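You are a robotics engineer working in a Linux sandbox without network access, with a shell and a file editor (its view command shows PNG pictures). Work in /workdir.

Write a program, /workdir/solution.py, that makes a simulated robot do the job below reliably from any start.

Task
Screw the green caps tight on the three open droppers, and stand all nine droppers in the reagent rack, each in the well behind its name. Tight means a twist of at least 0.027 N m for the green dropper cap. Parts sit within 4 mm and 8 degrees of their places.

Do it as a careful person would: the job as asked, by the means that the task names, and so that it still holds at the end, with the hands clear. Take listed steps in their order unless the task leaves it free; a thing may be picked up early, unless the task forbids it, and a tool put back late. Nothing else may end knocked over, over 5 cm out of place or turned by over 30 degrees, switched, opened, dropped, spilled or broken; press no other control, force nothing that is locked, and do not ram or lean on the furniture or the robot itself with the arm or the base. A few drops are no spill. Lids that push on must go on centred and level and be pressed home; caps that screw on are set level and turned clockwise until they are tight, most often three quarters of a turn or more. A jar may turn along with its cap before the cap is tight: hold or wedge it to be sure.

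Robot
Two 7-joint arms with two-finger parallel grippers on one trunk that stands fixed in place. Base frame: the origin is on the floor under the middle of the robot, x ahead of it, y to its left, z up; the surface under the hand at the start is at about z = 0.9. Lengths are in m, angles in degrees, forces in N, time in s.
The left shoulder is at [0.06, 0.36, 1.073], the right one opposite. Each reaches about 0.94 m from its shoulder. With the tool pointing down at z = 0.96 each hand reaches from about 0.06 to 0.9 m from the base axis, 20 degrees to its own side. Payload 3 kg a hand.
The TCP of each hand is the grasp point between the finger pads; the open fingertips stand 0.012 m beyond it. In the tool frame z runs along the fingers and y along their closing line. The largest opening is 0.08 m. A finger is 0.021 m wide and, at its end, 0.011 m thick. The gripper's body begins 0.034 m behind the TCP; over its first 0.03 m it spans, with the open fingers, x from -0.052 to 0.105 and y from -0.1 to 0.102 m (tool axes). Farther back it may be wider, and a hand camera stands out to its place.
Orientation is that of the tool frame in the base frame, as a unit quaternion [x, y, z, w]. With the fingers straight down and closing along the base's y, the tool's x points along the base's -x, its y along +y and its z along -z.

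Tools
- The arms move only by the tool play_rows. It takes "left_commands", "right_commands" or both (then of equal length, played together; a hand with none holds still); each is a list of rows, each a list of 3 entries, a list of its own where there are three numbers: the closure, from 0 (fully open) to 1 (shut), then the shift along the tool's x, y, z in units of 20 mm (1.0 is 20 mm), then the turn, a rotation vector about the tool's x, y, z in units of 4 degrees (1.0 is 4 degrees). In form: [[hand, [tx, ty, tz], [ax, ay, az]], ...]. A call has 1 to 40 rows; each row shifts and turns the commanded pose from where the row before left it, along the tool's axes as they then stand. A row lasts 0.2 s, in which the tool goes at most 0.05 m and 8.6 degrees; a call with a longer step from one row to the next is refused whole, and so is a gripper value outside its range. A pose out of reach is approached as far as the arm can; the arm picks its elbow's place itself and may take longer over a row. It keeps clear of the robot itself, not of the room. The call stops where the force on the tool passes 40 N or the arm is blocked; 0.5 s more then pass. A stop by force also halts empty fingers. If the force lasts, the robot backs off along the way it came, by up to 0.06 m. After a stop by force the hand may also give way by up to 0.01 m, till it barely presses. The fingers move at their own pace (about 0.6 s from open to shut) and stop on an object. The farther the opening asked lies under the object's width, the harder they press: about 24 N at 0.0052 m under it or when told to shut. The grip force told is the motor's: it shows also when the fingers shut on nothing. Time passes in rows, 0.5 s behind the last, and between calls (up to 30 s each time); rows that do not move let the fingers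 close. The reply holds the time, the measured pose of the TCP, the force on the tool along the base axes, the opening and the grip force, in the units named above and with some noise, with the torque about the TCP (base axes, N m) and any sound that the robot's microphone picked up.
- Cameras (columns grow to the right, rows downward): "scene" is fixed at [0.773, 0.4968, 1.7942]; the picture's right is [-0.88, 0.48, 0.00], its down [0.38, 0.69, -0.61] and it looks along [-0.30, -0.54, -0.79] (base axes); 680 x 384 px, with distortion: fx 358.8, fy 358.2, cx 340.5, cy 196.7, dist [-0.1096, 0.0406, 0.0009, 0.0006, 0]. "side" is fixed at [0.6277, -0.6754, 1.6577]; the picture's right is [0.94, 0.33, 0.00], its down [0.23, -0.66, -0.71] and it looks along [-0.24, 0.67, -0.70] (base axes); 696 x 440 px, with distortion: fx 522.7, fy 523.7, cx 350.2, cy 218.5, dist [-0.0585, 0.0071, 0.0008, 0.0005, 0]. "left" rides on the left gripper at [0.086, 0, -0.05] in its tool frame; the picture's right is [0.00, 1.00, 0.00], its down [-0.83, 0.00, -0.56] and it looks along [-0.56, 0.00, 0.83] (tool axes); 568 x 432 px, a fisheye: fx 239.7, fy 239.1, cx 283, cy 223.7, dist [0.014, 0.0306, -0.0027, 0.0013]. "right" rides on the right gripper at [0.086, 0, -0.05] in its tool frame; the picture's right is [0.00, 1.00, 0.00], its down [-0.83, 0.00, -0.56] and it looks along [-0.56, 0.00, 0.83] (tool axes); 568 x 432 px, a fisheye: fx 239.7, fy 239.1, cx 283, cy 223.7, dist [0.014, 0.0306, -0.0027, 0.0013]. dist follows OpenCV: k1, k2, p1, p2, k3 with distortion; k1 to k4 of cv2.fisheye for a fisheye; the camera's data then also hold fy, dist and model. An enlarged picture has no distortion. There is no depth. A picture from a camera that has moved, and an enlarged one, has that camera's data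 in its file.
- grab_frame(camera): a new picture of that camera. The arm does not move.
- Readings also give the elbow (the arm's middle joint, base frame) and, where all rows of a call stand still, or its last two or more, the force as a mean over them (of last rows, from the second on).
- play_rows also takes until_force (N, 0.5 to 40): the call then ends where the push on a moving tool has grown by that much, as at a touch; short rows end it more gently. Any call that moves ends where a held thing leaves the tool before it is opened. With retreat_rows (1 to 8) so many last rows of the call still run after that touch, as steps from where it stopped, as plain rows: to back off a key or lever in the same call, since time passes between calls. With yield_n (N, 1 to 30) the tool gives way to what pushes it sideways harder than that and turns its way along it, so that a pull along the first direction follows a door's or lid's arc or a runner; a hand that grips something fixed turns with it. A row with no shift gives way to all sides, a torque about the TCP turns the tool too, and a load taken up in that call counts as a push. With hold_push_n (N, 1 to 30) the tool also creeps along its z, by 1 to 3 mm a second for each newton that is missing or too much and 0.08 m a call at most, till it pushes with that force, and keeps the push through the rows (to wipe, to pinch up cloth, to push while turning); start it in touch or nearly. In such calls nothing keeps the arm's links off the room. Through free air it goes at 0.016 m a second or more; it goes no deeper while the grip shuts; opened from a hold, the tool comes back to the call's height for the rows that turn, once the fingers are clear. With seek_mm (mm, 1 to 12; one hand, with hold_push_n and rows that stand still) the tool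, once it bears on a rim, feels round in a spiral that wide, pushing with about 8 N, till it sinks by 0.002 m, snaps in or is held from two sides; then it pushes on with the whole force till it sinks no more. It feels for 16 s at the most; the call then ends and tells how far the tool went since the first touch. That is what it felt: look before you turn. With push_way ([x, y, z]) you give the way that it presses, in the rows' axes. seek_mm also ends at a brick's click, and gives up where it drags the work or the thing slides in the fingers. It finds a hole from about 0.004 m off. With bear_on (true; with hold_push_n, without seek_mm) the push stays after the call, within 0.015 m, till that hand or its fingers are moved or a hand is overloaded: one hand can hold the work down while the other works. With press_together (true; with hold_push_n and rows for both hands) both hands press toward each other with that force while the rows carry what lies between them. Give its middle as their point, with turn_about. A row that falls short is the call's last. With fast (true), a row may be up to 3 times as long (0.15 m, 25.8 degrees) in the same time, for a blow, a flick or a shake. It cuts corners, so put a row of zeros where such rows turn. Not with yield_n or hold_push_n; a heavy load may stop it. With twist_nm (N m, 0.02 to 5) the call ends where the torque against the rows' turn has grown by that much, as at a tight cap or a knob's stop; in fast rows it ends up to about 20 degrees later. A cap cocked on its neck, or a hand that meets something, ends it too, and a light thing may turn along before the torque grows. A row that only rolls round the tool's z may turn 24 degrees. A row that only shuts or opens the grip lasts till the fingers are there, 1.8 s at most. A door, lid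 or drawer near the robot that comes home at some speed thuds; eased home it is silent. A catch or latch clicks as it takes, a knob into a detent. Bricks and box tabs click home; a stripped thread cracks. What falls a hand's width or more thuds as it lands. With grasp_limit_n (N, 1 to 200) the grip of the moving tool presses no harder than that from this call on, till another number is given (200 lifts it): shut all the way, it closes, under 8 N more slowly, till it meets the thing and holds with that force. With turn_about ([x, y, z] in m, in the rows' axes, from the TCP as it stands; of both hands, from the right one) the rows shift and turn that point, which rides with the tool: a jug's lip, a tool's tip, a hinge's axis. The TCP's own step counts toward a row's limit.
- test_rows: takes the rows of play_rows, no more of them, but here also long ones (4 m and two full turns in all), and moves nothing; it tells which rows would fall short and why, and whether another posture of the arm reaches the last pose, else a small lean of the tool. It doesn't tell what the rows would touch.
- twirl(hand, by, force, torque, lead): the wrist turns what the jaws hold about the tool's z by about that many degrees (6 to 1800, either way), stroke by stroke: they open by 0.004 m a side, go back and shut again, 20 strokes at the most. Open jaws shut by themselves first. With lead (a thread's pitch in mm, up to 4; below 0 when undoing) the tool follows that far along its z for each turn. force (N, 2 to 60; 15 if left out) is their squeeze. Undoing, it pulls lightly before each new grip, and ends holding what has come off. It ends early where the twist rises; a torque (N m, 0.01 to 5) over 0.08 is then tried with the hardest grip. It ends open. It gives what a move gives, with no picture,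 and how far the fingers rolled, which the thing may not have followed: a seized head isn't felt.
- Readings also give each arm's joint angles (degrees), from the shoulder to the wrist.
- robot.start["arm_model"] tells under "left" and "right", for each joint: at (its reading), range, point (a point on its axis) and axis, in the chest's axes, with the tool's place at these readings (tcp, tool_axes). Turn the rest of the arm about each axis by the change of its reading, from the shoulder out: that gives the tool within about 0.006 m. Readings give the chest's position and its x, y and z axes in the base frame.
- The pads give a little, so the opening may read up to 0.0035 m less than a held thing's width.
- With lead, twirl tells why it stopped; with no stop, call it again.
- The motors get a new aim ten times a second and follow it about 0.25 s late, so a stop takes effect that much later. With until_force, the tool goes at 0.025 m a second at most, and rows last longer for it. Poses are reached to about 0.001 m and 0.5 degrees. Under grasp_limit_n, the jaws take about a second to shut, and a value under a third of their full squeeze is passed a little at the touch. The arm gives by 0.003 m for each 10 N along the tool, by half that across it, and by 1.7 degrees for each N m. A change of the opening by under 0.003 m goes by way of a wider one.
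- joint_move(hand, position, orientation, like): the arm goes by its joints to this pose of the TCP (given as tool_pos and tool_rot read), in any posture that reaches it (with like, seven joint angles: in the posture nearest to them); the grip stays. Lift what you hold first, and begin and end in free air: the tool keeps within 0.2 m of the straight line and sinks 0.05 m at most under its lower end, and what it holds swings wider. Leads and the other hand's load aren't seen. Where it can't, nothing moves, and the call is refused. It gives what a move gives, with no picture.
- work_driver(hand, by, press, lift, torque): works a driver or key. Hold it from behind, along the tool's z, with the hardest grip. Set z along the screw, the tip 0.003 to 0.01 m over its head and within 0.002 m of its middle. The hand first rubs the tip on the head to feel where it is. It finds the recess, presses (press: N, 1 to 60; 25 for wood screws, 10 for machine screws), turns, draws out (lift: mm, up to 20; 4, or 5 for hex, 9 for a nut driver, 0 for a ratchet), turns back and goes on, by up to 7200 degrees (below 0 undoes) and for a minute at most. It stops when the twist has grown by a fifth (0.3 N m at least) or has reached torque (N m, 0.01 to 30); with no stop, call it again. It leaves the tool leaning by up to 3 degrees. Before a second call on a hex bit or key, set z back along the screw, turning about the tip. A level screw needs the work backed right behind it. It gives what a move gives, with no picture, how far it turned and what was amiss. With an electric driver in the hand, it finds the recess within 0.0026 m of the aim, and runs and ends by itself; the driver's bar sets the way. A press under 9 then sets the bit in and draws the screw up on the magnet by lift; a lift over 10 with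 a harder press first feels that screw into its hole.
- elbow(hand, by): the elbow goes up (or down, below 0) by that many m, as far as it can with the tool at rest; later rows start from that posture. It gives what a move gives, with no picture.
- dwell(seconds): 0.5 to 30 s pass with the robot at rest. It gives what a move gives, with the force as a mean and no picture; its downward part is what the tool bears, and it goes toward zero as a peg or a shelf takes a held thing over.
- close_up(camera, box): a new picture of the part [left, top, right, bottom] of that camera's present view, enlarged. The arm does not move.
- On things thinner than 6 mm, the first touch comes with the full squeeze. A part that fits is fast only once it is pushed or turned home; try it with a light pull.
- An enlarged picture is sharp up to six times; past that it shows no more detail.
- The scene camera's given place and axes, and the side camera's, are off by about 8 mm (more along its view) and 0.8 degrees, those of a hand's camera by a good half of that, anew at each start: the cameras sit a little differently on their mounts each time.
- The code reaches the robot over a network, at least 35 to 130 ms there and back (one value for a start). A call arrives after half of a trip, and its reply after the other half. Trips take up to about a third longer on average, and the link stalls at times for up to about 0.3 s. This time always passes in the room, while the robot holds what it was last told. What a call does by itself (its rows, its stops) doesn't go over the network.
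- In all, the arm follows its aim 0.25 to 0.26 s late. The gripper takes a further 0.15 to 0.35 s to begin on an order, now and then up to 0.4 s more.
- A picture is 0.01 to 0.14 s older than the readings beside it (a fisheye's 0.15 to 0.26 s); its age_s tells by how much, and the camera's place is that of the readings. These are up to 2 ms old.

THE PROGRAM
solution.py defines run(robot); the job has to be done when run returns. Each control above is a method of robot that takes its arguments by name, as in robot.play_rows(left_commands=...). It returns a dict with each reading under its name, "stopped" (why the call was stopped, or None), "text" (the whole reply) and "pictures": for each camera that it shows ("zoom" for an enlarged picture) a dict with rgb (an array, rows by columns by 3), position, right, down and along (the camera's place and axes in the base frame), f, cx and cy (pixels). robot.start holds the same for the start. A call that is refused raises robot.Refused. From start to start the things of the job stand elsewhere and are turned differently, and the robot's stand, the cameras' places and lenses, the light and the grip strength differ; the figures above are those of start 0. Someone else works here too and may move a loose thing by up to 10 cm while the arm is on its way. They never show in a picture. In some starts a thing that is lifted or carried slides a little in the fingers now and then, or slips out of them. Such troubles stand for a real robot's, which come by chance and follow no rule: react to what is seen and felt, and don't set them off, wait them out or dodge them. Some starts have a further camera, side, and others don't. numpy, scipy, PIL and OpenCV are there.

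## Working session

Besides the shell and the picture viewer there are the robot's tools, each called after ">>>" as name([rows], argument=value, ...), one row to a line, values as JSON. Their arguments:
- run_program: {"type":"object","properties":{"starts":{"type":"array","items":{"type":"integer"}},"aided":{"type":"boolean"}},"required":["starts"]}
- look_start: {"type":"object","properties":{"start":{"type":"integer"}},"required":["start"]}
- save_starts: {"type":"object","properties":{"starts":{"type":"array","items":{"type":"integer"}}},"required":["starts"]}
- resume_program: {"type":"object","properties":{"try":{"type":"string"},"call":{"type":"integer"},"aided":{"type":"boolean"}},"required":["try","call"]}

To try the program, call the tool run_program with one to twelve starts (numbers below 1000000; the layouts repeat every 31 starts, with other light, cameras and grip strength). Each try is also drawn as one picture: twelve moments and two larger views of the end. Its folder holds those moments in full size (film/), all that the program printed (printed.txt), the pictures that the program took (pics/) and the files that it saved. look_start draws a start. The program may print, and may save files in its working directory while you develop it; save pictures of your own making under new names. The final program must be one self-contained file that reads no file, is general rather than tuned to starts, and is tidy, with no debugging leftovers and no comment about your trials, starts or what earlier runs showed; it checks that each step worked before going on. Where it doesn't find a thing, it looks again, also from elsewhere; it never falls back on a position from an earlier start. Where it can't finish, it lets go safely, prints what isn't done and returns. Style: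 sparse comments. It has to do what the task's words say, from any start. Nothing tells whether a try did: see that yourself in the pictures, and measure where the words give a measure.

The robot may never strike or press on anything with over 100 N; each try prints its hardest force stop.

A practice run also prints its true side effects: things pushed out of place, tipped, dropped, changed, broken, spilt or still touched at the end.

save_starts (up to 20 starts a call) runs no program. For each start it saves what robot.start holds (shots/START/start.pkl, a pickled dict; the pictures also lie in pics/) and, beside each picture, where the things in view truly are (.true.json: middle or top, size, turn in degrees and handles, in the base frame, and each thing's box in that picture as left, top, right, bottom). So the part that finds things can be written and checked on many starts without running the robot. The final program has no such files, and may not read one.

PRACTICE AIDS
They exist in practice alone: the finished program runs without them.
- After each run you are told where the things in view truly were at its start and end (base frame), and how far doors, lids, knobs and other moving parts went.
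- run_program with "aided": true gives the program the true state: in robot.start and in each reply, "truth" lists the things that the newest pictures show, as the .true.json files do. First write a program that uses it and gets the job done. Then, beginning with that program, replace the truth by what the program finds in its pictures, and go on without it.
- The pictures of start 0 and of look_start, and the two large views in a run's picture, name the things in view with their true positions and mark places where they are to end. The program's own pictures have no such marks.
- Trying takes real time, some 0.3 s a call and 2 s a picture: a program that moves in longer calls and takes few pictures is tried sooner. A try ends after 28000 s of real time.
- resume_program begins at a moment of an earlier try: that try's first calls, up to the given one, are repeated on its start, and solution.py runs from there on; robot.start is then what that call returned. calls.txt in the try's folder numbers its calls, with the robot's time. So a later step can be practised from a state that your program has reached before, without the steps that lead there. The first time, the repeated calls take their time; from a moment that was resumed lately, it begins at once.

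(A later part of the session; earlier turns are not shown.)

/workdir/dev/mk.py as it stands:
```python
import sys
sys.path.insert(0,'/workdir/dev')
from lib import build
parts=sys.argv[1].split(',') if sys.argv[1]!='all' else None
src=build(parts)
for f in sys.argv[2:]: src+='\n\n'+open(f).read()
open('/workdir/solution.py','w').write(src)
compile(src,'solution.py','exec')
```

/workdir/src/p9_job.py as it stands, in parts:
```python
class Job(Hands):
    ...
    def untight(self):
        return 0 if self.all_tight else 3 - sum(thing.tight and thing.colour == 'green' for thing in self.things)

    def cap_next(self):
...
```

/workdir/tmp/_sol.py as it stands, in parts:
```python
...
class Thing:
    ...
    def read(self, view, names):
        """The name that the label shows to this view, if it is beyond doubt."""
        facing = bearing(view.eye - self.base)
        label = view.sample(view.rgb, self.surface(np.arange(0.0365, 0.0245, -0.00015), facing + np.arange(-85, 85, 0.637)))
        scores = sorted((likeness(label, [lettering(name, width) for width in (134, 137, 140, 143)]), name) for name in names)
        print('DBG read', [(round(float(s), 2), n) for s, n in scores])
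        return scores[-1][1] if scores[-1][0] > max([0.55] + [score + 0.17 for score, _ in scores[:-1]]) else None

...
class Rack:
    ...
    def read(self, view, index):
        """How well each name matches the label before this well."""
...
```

```bash
cd /workdir; cat src/p6_arm.py src/p7_room.py; cat dev/lib.py; cat dev/lg.sh
```

```text
def attitude(yaw, pitch):
    """Tool axes: the camera lies opposite `yaw`, and the fingers lean toward it by `pitch`."""
    return (Rotation.from_euler('ZY', [yaw, -pitch], degrees=True) * Rotation.from_quat([0, 1, 0, 0])).as_matrix()


@functools.lru_cache(None)
def gripper_points(millimetres):
    """Points that fill the gripper at this opening, in the tool's axes."""
    half = millimetres / 2000
    boxes = [((-0.0105, half, -0.008), (0.0105, half + 0.015, 0.012)),
             ((-0.0105, half, -0.02), (0.0105, half + 0.021, -0.008)),
             ((-0.0105, half, -0.03), (0.0105, half + 0.026, -0.02)),
             ((-0.0105, half, -0.034), (0.0105, half + 0.045, -0.03)),
             ((-0.031, 0, -0.10), (0.031, 0.103, -0.034)), ((-0.053, 0, -0.10), (-0.03, 0.016, -0.045)),
             ((0.074, 0, -0.10), (0.109, 0.022, -0.049)), ((0.03, 0, -0.10), (0.074, 0.022, -0.068)),
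             ((-0.044, 0, -0.2), (0.044, 0.044, -0.10))]
    points = np.vstack([np.stack(np.meshgrid(*[np.linspace(a, b, int((b - a) / 0.014) + 2) for a, b in zip(*box)]), -1)
                        .reshape(-1, 3) for box in boxes])
    return np.vstack([points, points * [1, -1, 1]])


def ease(count):
    steps = np.minimum(np.minimum(np.arange(1, count + 1), np.arange(count, 0, -1)) - 0.5, 2)
    return np.cumsum(steps) / steps.sum()


class Arm:
    REACH, FOLD, WRIST, FLANGE, OPENING = 0.706, 0.22, 0.088, 0.207, 0.08
    BALL = 0.062 * unit(lattice((2, 2, 2)))

    def __init__(self, link, hand):
        self.link, self.hand = link, hand
        self.side = 1 if hand == 'left' else -1
        self.shoulder = np.add(link.reading['chest position'], link.robot.start['arm_model'][hand]['point'][0])
        self.mount = np.zeros(9)
        self.closure = 0.0
        self.parking = np.array([0.36, 0.56 * self.side, 1.24]), 0.0, 0.0

    def read(self, name):
        return self.link.reading[f'{self.hand}_{name}']

    @property
    def position(self):
        return np.array(self.read('tool_pos'), float)

    @property
    def axes(self):
        return Rotation.from_quat(self.read('tool_rot')).as_matrix()

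    @property
    def yaw(self):
        return bearing(self.axes[:, 1]) - 90

    @property
    def pitch(self):
        return np.degrees(np.arctan2(self.axes[:2, 2] @ heading(self.yaw), -self.axes[2, 2]))

    @property
    def width(self):
        return self.read('gripper_width')

    def roll(self, position, yaw):
        """The wrist's turn, counted through the range that it has."""
        middle = -45 * self.side
        return middle + wrap(yaw - bearing(position[:2] - self.shoulder[:2]) - middle)

    def yaw_for(self, position, roll):
        return bearing(position[:2] - self.shoulder[:2]) + roll

    def wrist(self, position, axes):
        back = (self.shoulder - position) @ axes
        return position + axes @ at(self.WRIST * unit(back[:2]), -self.FLANGE)

    def bulk(self, position, axes, opening):
        """Points that fill the hand and the wrist."""
        return np.vstack([position + gripper_points(round(1000 * opening)) @ axes.T, self.wrist(position, axes) + self.BALL])

    def slack(self, position, yaw, pitch=0.0):
        """By how many metres the pose is within reach."""
        axes = attitude(yaw, pitch)
        span = length(self.wrist(position, axes) - self.shoulder)
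        turns = (bearing((self.shoulder - position) @ axes), self.roll(position, yaw))
        return min(self.REACH - span, span - self.FOLD, *((150 - abs(wrap(turn + 45 * self.side))) * 0.001 for turn in turns))

    def within_reach(self, position, yaw, pitch):
        """The pose, drawn toward the shoulder by as much as it is too far."""
        excess = max(length(self.wrist(position, attitude(yaw, pitch)) - self.shoulder) - self.REACH, 0)
        return position + 1.1 * excess * unit(at(self.shoulder - position, 0)), yaw, pitch

    def path(self, position, yaw, pitch, shares):
        start, here = self.position, (self.roll(self.position, self.yaw), self.pitch)
        there = (self.roll(position, yaw), pitch)
        for share in shares:
            point = start + share * (position - start)
            roll, lean = np.add(here, share * np.subtract(there, here))
            yield point, attitude(self.yaw_for(point, roll), lean)

    def rows_needed(self, position, yaw, pitch, step, turn):
        swing = abs(self.roll(position, yaw) - self.roll(self.position, self.yaw))
        swing += abs(wrap(self.yaw_for(position, 0) - self.yaw_for(self.position, 0)))
        return max(length(position - self.position) / step, np.hypot(swing, pitch - self.pitch) / turn)

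    def rows(self, poses):
        rows, point, axes = [], self.position, self.axes
        for next_point, next_axes in poses:
            turn = Rotation.from_matrix(axes.T @ next_axes).as_rotvec(degrees=True)
            rows.append(self.row((next_point - point) @ axes, turn))
            point, axes = next_point, next_axes
        return rows

    def row(self, shift=(0, 0, 0), turn=(0, 0, 0)):
        return [self.closure, [float(v) / 0.02 for v in shift], [float(v) / 4 for v in turn]]

    def play(self, rows, **options):
        return self.link.call('play_rows', **{self.hand + '_commands': rows}, **options)

    def shift(self, offset, step=0.02, **options):
        """A straight move that keeps the tool's axes; tells why it was stopped, if it was."""
        count = int(np.clip(np.ceil(length(offset) / step), 1, 39))
        return self.play([self.row(np.asarray(offset) @ self.axes / count)] * count + [self.row()], **options)['stopped']

    def settle(self, position, yaw, pitch, tolerance=0.001):
        """Trims the pose till it is as asked."""
        for _ in range(6):
            miss = length(position - self.position)
            skew = np.hypot(wrap(yaw - self.yaw), np.degrees(Rotation.from_matrix(self.axes.T @ attitude(self.yaw, pitch)).magnitude()))
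            if miss < tolerance and skew < 1.0:
                return
            count = int(max(miss / 0.01, skew / 5)) + 1
            rows = self.rows(self.path(position, yaw, pitch, np.arange(1, count + 1) / count))
            if self.play(rows + [self.row()] * 2)['stopped']:
                break
        print('DBG settle', tolerance, (position - self.position).round(4), round(skew, 2))
        if length(position - self.position) > tolerance + 0.002 or skew > 4:
            raise Trouble(f'the {self.hand} hand does not reach its place')

    def lower(self, z, step=0.005, force=3.0):
        """Goes straight down to z; tells whether it met something on the way."""
        return self.position[2] > z and bool(self.shift(UP * (z - self.position[2]), step, until_force=force))

    def unwind(self):
        """Round trips wind the shoulder's joints toward their limits; this turns them back, in the parking pose."""
        if max(abs(self.read('joint angles')[joint]) for joint in (0, 2)) > 45:
            self.link.call('joint_move', hand=self.hand, position=self.parking[0].tolist(), orientation=[0, 1, 0, 0],
                           like=[0, -38, 0, 127, 0, 90, 0])

    def open_to(self, width):
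        self.closure = float(np.clip(1 - width / self.OPENING, 0, 1))
        self.play([self.row()])

    def view(self):
        return View(self.link.call('grab_frame', camera=self.hand)['pictures'][self.hand], self.mount)

    def eye(self):
        """Where the camera points now, without taking a picture."""
        picture = dict(self.link.robot.start['pictures'][self.hand])
        start = self.link.robot.start
        turn = self.axes @ Rotation.from_quat(start[self.hand + '_tool_rot']).as_matrix().T
        picture['position'] = self.position + turn @ np.subtract(picture['position'], start[self.hand + '_tool_pos'])
        picture.update({name: turn @ picture[name] for name in ('right', 'down', 'along')})
        return View(picture, self.mount)

    def zoom(self, point, radius):
        """An enlarged picture of a ball round the point."""
        eye = self.eye()
        half = max(eye.focal[0] * radius / length(point - eye.eye), 36)
        size = np.array(eye.rgb.shape[1::-1])
        middle = np.clip(eye.project(point), half, size - half)
        box = [int(v) for v in (*(middle - half), *(middle + half))]
        return View(self.link.call('close_up', camera=self.hand, box=box)['pictures']['zoom'], self.mount)


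class Link:
    """The robot's controls and its latest readings."""

    def __init__(self, robot):
        self.robot, self.reading = robot, robot.start
        self.arms = [Arm(self, hand) for hand in HANDS]

    def call(self, name, **arguments):
        try:
            reply = getattr(self.robot, name)(**arguments)
        except self.robot.Refused as refusal:
            raise Trouble(f'{name} was refused: {refusal}') from None
        if 'left_tool_pos' in reply:
            self.reading = reply
        return reply

    def move(self, goals, step=0.06, turn=15.0):
        """Free moves of one or both arms, {arm: (position, yaw, pitch)}."""
        count = int(np.ceil(max(arm.rows_needed(*goal, step, turn) for arm, goal in goals.items()))) + 2
        rows = {arm.hand + '_commands': arm.rows(arm.path(*goal, ease(count))) + [arm.row()] * 2
                for arm, goal in goals.items()}
        for first in range(0, count, 38):
            last = first + (40 if first + 38 >= count else 38)
            reply = self.call('play_rows', fast=True, **{name: part[first:last] for name, part in rows.items()})
            if reply['stopped']:
                raise Trouble(f'a move was stopped: {reply["stopped"]}')


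Pose = collections.namedtuple('Pose', 'arm yaw pitch lift margin', defaults=(0.0, 0.0, 0.0))


def disc(radius):
    return cv2.getStructuringElement(cv2.MORPH_ELLIPSE, (2 * round(radius / CELL) + 1,) * 2)


def shortfall(ceiling, points):
    """How far the points have to rise to be above the ceiling."""
    return (ceiling[cell_of(points)] - points[:, 2]).max()


class Room:
    """What stands where, and where a hand fits in between."""
    # The clutter looks larger than it is, so a margin below zero may still do.
    MARGINS = (-0.016, -0.012, -0.008, -0.004, 0.002, 0.004, 0.006, 0.008, 0.012)

    def __init__(self, survey, rack, things, daring):
        self.rack, self.things, self.margins = rack, things, self.MARGINS[max(4 - daring, 0):]
        self.clutter = np.where(rack.covers(CELLS, 0.025), TABLE, survey.heights())
        self.clear = ~large(~survey.ground & (distance_to(survey.taken) > 0.03), 0.0004) & (self.clutter == TABLE)
        self.edge = CELLS[np.argmax(self.clear.mean(1) > 0.4), 0, 0]
        self.bare = distance_to(~self.clear | survey.paper)

    def heights(self, without, shrink=0.0):
        heights = cv2.erode(self.clutter, disc(shrink))
        for thing in self.things:
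            if thing not in without:
                covered = thing.distance(CELLS) < thing.radius + 0.001
                heights[covered] = np.maximum(heights[covered], thing.rims()[:, 2].max())
        return heights

    def ceiling(self, heights, margin):
        """The level above which a point keeps the margin from all things and is clear of the counter and the rack."""
        ground = np.where(self.rack.covers(CELLS, margin), Rack.TOP, TABLE) + 0.001
        heights = cv2.dilate(heights, disc(margin))
        return np.where(heights > TABLE, np.maximum(heights + margin, ground), ground)

    def sky(self, without):
        """The ceiling for fast moves. Clear things are often taller than they look."""
        heights = np.maximum(self.heights(without), np.where(self.clutter > 0.94, 0.996, TABLE))
        return np.maximum(self.ceiling(heights, 0.018), np.where(self.rack.covers(CELLS, 0.02), Rack.TOP, TABLE) + 0.018)

    def poses(self, arms, point, opening, without, pitches, yaws=np.arange(-180, 180, 7.5), lifts=(0.0,)):
        """The ways in which a hand can come down to the point, or to one that is `lift` higher."""
        heights, sky = self.heights(without), self.sky(without)
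        ceilings = [self.ceiling(heights if margin > 0 else self.heights(without, -margin), max(margin, 0.002))
                    for margin in self.margins]
        found = []
        for arm, yaw, pitch, lift in itertools.product(arms, yaws, pitches, lifts):
            tool = point + lift * UP
            if arm.slack(tool, yaw, pitch) > 0.004:
                points = arm.bulk(tool, attitude(yaw, pitch), opening)
                cells = cell_of(points)
                kept = sum((ceiling[cells] < points[:, 2]).all() for ceiling in ceilings)
                if kept and arm.slack(tool + max(shortfall(sky, points), 0.04) * UP, yaw, pitch) > 0:
                    found.append(Pose(arm, yaw, pitch, lift, self.margins[kept - 1]))
        return found

    def space(self, without):
        """How far each place is from the next obstacle; what a turning hand would sweep counts as nearer."""
        heights = self.heights(without)
        return np.minimum(distance_to((heights > 0.92) | self.rack.covers(CELLS, 0)), distance_to(heights > 1.0) - 0.075)
import glob, json, os, sys, pickle, time
import numpy as np, cv2
from PIL import Image
def build(parts=None):
    files = sorted(glob.glob('/workdir/src/p*.py'))
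    if parts: files = [f for f in files if os.path.basename(f)[:2] in parts]
    return ''.join(open(f).read() for f in files)
def load(parts=None):
    import types
    m = types.ModuleType('sol'); sys.modules['sol'] = m
    src = build(parts); open('/workdir/tmp/_sol.py', 'w').write(src)
    exec(compile(src, '/workdir/tmp/_sol.py', 'exec'), m.__dict__)
    return m
def pic(path):
    d = json.load(open(path.replace('.png', '.json')))
    d['rgb'] = np.array(Image.open(path).convert('RGB'))
    return d
def save(name, rgb, scale=1):
    rgb = np.clip(rgb, 0, 255).astype(np.uint8)
    if scale != 1: rgb = cv2.resize(rgb, None, fx=scale, fy=scale, interpolation=cv2.INTER_NEAREST if scale >= 2 else cv2.INTER_AREA)
    Image.fromarray(rgb).save(name)
def survey(S, st):
    run = '011' if st in (1, 3, 12, 15) else '012'
    M = pickle.load(open('/workdir/tmp/mounts.pkl', 'rb'))
    V = [S.View(pic(f), M[st, h]) for h in S.HANDS for f in sorted(glob.glob(f'/workdir/runs/{run}_start{st}/pics/*_{h}.png'))[1:]]
    T = json.load(open(f'/workdir/runs/{run}_start{st}/truth.json'))
    return V, T
SETS = (0, 1, 3, 5, 9, 12, 15, 18, 22, 27)
SETS14 = (2,4,6,7,8,10,11,13,14,16,17)
def survey14(S, st):
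    d = f'/workdir/runs/014_start{st}'
    M = pickle.load(open(d + '/mount.pkl', 'rb'))
    V = [S.View(pic(f), M[h]) for h in S.HANDS for f in sorted(glob.glob(f'{d}/pics/*_{h}.png'))[1:10]]
    return V, json.load(open(d + '/truth.json'))
def anysurvey(S, st):
    return survey14(S, st) if st in SETS14 else survey(S, st)
class FakeLink:
    def __init__(s, S):
        start = pickle.load(open(sorted(glob.glob('/workdir/shots/*/start.pkl'))[0], 'rb'))
        class R: pass
        s.robot = R(); s.robot.start = start; s.reading = start
        s.arms = [S.Arm(s, h) for h in S.HANDS]
def callpics(d):
    """call number -> picture file"""
    calls = [l.split() for l in open(d + '/calls.txt') if l[0].isdigit()]
    nums = [int(c[0]) for c in calls if c[-1] in ('close_up', 'grab_frame')]
    fs = sorted((f for f in glob.glob(d + '/pics/*.png') if int(os.path.basename(f).split('_')[0]) > 0), key=lambda f: int(os.path.basename(f).split('_')[0]))
    assert len(nums) == len(fs), (len(nums), len(fs))
    return dict(zip(nums, fs))
def runsurveys(S, d):
    """the surveys of a run: list of (views, truth things by the end of that survey)"""
    P = callpics(d); M = pickle.load(open(d + '/mount.pkl', 'rb'))
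    T = json.load(open(d + '/truth.json')) if os.path.exists(d + '/truth.json') else []
    out = []
    for l in open(d + '/log.txt'):
        if 'survey begins' in l:
            c0 = int(l.split()[0].split('/')[1])
            cs = [c for c in sorted(P) if c > c0][:18]
            if len(cs) < 18 or any('zoom' in P[c] for c in cs): continue
            V = [S.View(pic(P[c]), M[h]) for h in S.HANDS for c in cs if P[c].endswith(f'_{h}.png')]
            things = {}
            for c, t, th in T:
                if c0 < c <= cs[-1]:
                    for q in th:
                        if not any(q['name'] == o['name'] and np.linalg.norm(np.subtract(q['centre'], o['centre'])) < 0.003 for o in things.values()): things[len(things)] = q
            out.append((V, list(things.values())))
    return out
#!/bin/bash
# lg.sh run start from to
awk -F/ -v a=${3:-0} -v b=${4:-99999} '$1>=a && $1<=b' runs/$1_start$2/log.txt | sed 's/DBG //; s/stopped in row/row/; s/; the commanded pose is now the measured one//; s/(left hand): the torque grew by the amount asked/TQ/;s/(right hand): the torque grew by the amount asked/TQ/; s/ dropper at / /g; s/green /g./g' | cut -c1-${5:-170}
```

```bash
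cd /workdir; ls runs/024_start26 runs/024_start26/* | head -20; for s in 26 1 13 22 3 5 7 8; do echo "== $s"; grep -E "INJECTED|Looking again|Giving|Not |heard|left " runs/024_start$s/log.txt | grep -v "grasp" | cut -c1-150 | head -14; done
```

```text
runs/024_start26/calls.txt
runs/024_start26/film.png
runs/024_start26/log.txt
runs/024_start26/mount.pkl
runs/024_start26/printed.txt
runs/024_start26/solution.py
runs/024_start26/truth.json

runs/024_start26:
calls.txt
film.png
log.txt
mount.pkl
printed.txt
solution.py
truth.json
== 26
195/98 DBG twist 65 stopped in row 21 (left hand): the torque grew by the amount [0.4629 0.1397 0.9745] [-0.5, -0.4, 1.5] [-0.01, 0.01, 0.0] 0.0204
197/99 DBG twist 2 stopped in row 6 (left hand): the torque grew by the amount  [0.464  0.1391 0.9746] [0.0, 0.1, 0.7] [-0.01, 0.02, 0.02] 0.0204
206/104 DBG INJECTED DROP cap 0.73
225/116 DBG ['heard: thud'] [0.384 0.101 1.067] [ 0.36 -0.56  1.24]
225/116 DBG INJECTED DROP open 0.02
228/118 Looking again: the green open dropper at (0.650, 0.250) has left the fingers.
419/221 DBG twist 65 stopped in row 21 (left hand): the torque grew by the amount [0.3788 0.1406 0.9743] [0.6, 0.9, 1.5] [0.03, 0.0, 0.02] 0.0201
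421/222 DBG twist 3 stopped in row 7 (left hand): the torque grew by the amount  [0.3793 0.1404 0.9742] [0.0, -0.5, 1.4] [-0.02, 0.04, 0.0] 0.0201
582/309 DBG twist 64 stopped in row 21 (left hand): the torque grew by the amount [0.4255 0.2217 0.975 ] [-0.3, -0.2, 0.4] [-0.01, 0.02, 0.02] 0.0201
583/310 DBG twist 2 stopped in row 6 (left hand): the torque grew by the amount  [0.4264 0.2211 0.9751] [0.3, -0.3, -0.2] [-0.03, 0.02, -0.03] 0.0201
758/421 DBG ['heard: thud'] [0.364 0.561 1.241] [ 0.408 -0.316  1.092]
758/421 DBG INJECTED DROP capped 0.26
761/423 Looking again: the dpd buffer capped dropper at (0.517, -0.158) has left the fingers.
967/548 Looking again: no further dropper is to be seen or got at.
== 1
166/76 DBG twist 64 stopped in row 21 (left hand): the torque grew by the amount [0.6121 0.0052 0.9736] [-0.9, 0.7, 1.2] [0.02, 0.0, 0.03] 0.02
168/77 DBG twist 3 stopped in row 7 (left hand): the torque grew by the amount  [0.613  0.0048 0.9735] [0.1, -0.3, 1.1] [0.0, -0.02, -0.02] 0.02
176/82 DBG INJECTED DROP cap 0.05
303/148 DBG twist 64 stopped in row 21 (left hand): the torque grew by the amount [0.459  0.1414 0.9743] [0.1, 0.4, 0.9] [-0.02, -0.01, 0.01] 0.0199
305/149 DBG twist 3 stopped in row 7 (left hand): the torque grew by the amount  [0.4596 0.1405 0.9742] [-0.7, -0.7, 1.4] [-0.02, 0.03, -0.03] 0.0199
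444/220 DBG twist 64 stopped in row 21 (left hand): the torque grew by the amount [0.4003 0.0782 0.9748] [1.0, 0.4, 0.7] [0.02, 0.01, 0.02] 0.02
446/221 DBG twist 2 stopped in row 6 (left hand): the torque grew by the amount  [0.4009 0.0775 0.9745] [-0.3, 0.6, 1.2] [-0.02, 0.0, 0.0] 0.02
666/355 DBG ['heard: thud'] [0.357 0.564 1.24 ] [ 0.408 -0.257  1.094]
666/355 DBG INJECTED DROP capped 0.15
670/357 Looking again: the acid titrant capped dropper at (0.613, 0.005) has left the fingers.
== 13
208/104 DBG twist 63 stopped in row 21 (left hand): the torque grew by the amount [0.4574 0.1381 0.9741] [0.1, -0.5, 0.6] [-0.03, 0.0, 0.01] 0.0203
209/105 DBG twist 3 stopped in row 7 (left hand): the torque grew by the amount  [0.4578 0.138  0.974 ] [-0.4, -0.7, 0.9] [0.0, -0.01, 0.01] 0.0203
340/176 DBG twist 65 stopped in row 21 (left hand): the torque grew by the amount [0.4983 0.2155 0.9752] [0.1, 0.6, -0.2] [-0.02, 0.07, 0.02] 0.0203
341/177 DBG twist 2 stopped in row 7 (left hand): the torque grew by the amount  [0.4995 0.2152 0.9748] [-1.1, -0.2, 2.5] [-0.01, 0.01, 0.01] 0.0203
351/182 DBG INJECTED DROP cap 0.81
370/194 DBG ['heard: thud'] [0.5   0.058 1.064] [ 0.36 -0.56  1.24]
370/194 DBG INJECTED DROP open 0.93
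373/196 Looking again: the green open dropper at (0.786, 0.177) has left the fingers.
416/230 Looking again: no hand gets at the green open dropper at (0.704, -0.470).
466/260 Looking again: a green cap or its dropper is not to be seen or got at.
520/290 Looking again: a green cap or its dropper is not to be seen or got at.
721/402 Looking again: no hand gets at the green open dropper at (0.525, 0.064).
730/406 DBG INJECTED DROP capped 0.02
914/518 Looking again: no hand gets at the green open dropper at (0.525, 0.064).
== 22
189/94 DBG twist 65 stopped in row 21 (left hand): the torque grew by the amount [0.4632 0.1375 0.9758] [0.5, -0.7, 0.6] [-0.01, 0.01, -0.06] 0.0203
190/95 DBG twist 2 stopped in row 6 (left hand): the torque grew by the amount  [0.464  0.1374 0.9757] [0.1, 0.8, 1.1] [0.01, 0.02, -0.01] 0.0203
199/100 DBG INJECTED DROP cap 0.21
219/112 DBG ['heard: thud'] [0.419 0.215 1.063] [ 0.36 -0.56  1.24]
219/112 DBG INJECTED DROP open 0.98
222/114 Looking again: the green open dropper at (0.690, 0.209) has left the fingers.
313/162 DBG ['heard: thud'] [0.504 0.208 1.085] [ 0.36 -0.56  1.24]
313/162 DBG INJECTED DROP capped 0.13
316/164 Looking again: the green capped dropper at (0.464, 0.138) has left the fingers.
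510/277 DBG twist 2 stopped in row 6 (left hand): the torque grew by the amount  [0.5061 0.2127 0.9753] [0.3, 0.5, 1.7] [0.01, 0.01, 0.0] 0.0206
512/278 DBG twist 2 stopped in row 6 (left hand): the torque grew by the amount  [0.5069 0.2127 0.975 ] [-0.7, -1.1, 1.2] [0.03, 0.01, -0.03] 0.0206
608/329 DBG twist 64 stopped in row 21 (left hand): the torque grew by the amount [0.4693 0.069  0.9745] [-0.9, -0.2, 0.9] [-0.05, 0.02, 0.03] 0.0202
610/330 DBG twist 2 stopped in row 6 (left hand): the torque grew by the amount  [0.4701 0.0685 0.9743] [-0.2, 0.5, 1.0] [-0.05, 0.0, -0.01] 0.0202
== 3
194/96 DBG twist 64 stopped in row 21 (left hand): the torque grew by the amount [0.4623 0.1374 0.9743] [0.2, 0.8, 0.9] [0.0, 0.03, 0.01] 0.0204
196/97 DBG twist 3 stopped in row 7 (left hand): the torque grew by the amount  [0.4633 0.1368 0.9742] [0.3, -0.2, 1.4] [0.0, -0.03, 0.02] 0.0204
321/162 DBG twist 64 stopped in row 21 (left hand): the torque grew by the amount [0.385  0.1806 0.9736] [1.1, -1.2, 1.0] [-0.03, 0.03, -0.01] 0.0206
323/163 DBG twist 3 stopped in row 6 (left hand): the torque grew by the amount  [0.3858 0.1804 0.9736] [-0.3, -1.1, 1.5] [-0.04, 0.02, 0.0] 0.0206
332/168 DBG INJECTED DROP cap 0.98
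353/181 DBG ['heard: thud'] [0.396 0.079 1.064] [ 0.36 -0.56  1.24]
353/181 DBG INJECTED DROP open 0.98
356/183 Looking again: the green open dropper at (0.667, 0.185) has left the fingers.
493/255 Looking again: the green open dropper at (0.464, 0.081) does not reach the counter.
638/332 DBG twist 65 stopped in row 21 (left hand): the torque grew by the amount [0.4775 0.0886 0.9743] [-0.1, -0.5, 0.7] [-0.03, 0.03, -0.04] 0.02
640/333 DBG twist 3 stopped in row 7 (left hand): the torque grew by the amount  [0.4779 0.0883 0.9742] [0.5, -0.8, 1.0] [-0.05, 0.03, -0.02] 0.02
772/414 DBG ['heard: thud'] [0.361 0.559 1.239] [ 0.41  -0.203  1.092]
772/414 DBG INJECTED DROP capped 0.43
775/416 Looking again: the alkalinity dye capped dropper at (0.479, 0.088) has left the fingers.
== 5
193/94 DBG twist 64 stopped in row 21 (left hand): the torque grew by the amount [0.46   0.1394 0.9748] [-0.2, 0.6, 0.5] [0.04, 0.04, 0.0] 0.0202
195/95 DBG twist 3 stopped in row 6 (left hand): the torque grew by the amount  [0.4606 0.1393 0.9748] [-0.4, -0.1, 0.9] [0.02, 0.04, -0.03] 0.0202
204/100 DBG INJECTED DROP cap 0.52
221/110 DBG ['heard: thud'] [0.398 0.202 1.067] [ 0.36 -0.56  1.24]
221/110 DBG INJECTED DROP open 0.43
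224/112 Looking again: the green open dropper at (0.641, 0.099) has left the fingers.
408/207 DBG twist 65 stopped in row 21 (left hand): the torque grew by the amount [0.3781 0.1546 0.974 ] [-1.0, 0.0, 0.5] [-0.01, 0.01, 0.0] 0.0199
410/208 DBG twist 2 stopped in row 7 (left hand): the torque grew by the amount  [0.3789 0.1547 0.9738] [0.1, -0.1, 0.3] [-0.04, 0.03, 0.0] 0.0199
535/273 DBG twist 65 stopped in row 21 (left hand): the torque grew by the amount [0.447  0.2244 0.9741] [-0.3, -0.2, 0.6] [0.01, 0.04, 0.0] 0.02
536/274 DBG twist 2 stopped in row 6 (left hand): the torque grew by the amount  [0.4477 0.2247 0.9742] [-0.4, 0.2, 1.2] [0.05, -0.01, 0.01] 0.02
684/362 DBG ['heard: thud'] [0.361 0.56  1.24 ] [ 0.41  -0.373  1.097]
684/362 DBG INJECTED DROP capped 0.02
687/364 Looking again: the dpd dye capped dropper at (0.569, -0.221) has left the fingers.
966/525 Looking again: no further dropper is to be seen or got at.
== 7
196/96 DBG twist 63 stopped in row 21 (left hand): the torque grew by the amount [0.4625 0.1417 0.9747] [-0.3, 0.3, 0.7] [-0.04, -0.02, 0.01] 0.02
198/97 DBG twist 2 stopped in row 6 (left hand): the torque grew by the amount  [0.463  0.1414 0.9745] [0.3, 0.5, 1.2] [0.0, -0.03, 0.01] 0.02
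242/123 Looking again: the green cap at (0.753, 0.101) is no longer there.
307/160 Looking again: the green cap at (0.833, 0.105) is no longer there.
467/245 DBG twist 64 stopped in row 21 (left hand): the torque grew by the amount [0.401  0.0804 0.9753] [0.4, -0.1, 0.8] [0.0, 0.01, 0.06] 0.0203
468/246 DBG twist 2 stopped in row 6 (left hand): the torque grew by the amount  [0.4017 0.08   0.975 ] [-0.5, -0.2, 0.9] [0.02, 0.02, 0.03] 0.0203
494/261 DBG ['heard: thud'] [0.38  0.172 1.065] [ 0.36 -0.56  1.24]
494/261 DBG INJECTED DROP open 0.45
497/263 Looking again: the green open dropper at (0.649, 0.087) has left the fingers.
692/366 DBG twist 63 stopped in row 21 (left hand): the torque grew by the amount [0.3974 0.2056 0.9738] [-0.2, 0.1, 1.0] [0.02, 0.0, 0.01] 0.02
694/367 DBG twist 3 stopped in row 7 (left hand): the torque grew by the amount  [0.3986 0.2051 0.974 ] [0.9, 0.2, -0.3] [-0.01, 0.01, -0.01] 0.02
705/373 DBG INJECTED DROP cap 0.49
903/499 DBG ['heard: thud, thud'] [0.36  0.56  1.242] [ 0.412 -0.374  1.096]
903/499 DBG INJECTED DROP capped 0.83
== 8
196/98 DBG twist 64 stopped in row 21 (left hand): the torque grew by the amount [0.4544 0.1386 0.9746] [-0.6, -0.5, 0.4] [0.02, 0.02, -0.02] 0.02
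198/99 DBG twist 2 stopped in row 6 (left hand): the torque grew by the amount  [0.4553 0.1377 0.9745] [-0.4, -0.6, 2.0] [-0.02, 0.02, 0.02] 0.02
223/113 DBG ['heard: thud'] [0.46  0.229 1.065] [ 0.36 -0.56  1.24]
223/113 DBG INJECTED DROP open 0.02
226/115 Looking again: the green open dropper at (0.647, 0.018) has left the fingers.
302/158 DBG left None [0.36 0.56 1.24] [0.643 0.025 1.064]
302/158 Looking again: a move was stopped: stopped in row 7 (right hand): the held thing left the tool; the commanded pose is now the measured one.
502/265 DBG INJECTED DROP cap 0.03
809/450 DBG INJECTED DROP capped 0.15
811/452 Looking again: the phenol red capped dropper at (0.568, -0.218) has left the fingers.
```

```bash
cd /workdir; python3 - <<'E'
import re
p='src/p9_job.py'; s=open(p).read()
s=s.replace("""        return 0 if self.all_tight else 3 - sum(thing.tight and thing.colour == 'green' for thing in self.things)
""","""        droppers = self.things + list(self.racked.values())
        return 0 if self.all_tight else 3 - sum(thing.tight and thing.colour == 'green' for thing in droppers)
""")
open(p,'w').write(s)
E
python3 dev/mk.py all dev/spy.py; df -h /workdir | tail -1
```

```text
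/dev/vda        252G  1.9G   80G   3% /
```

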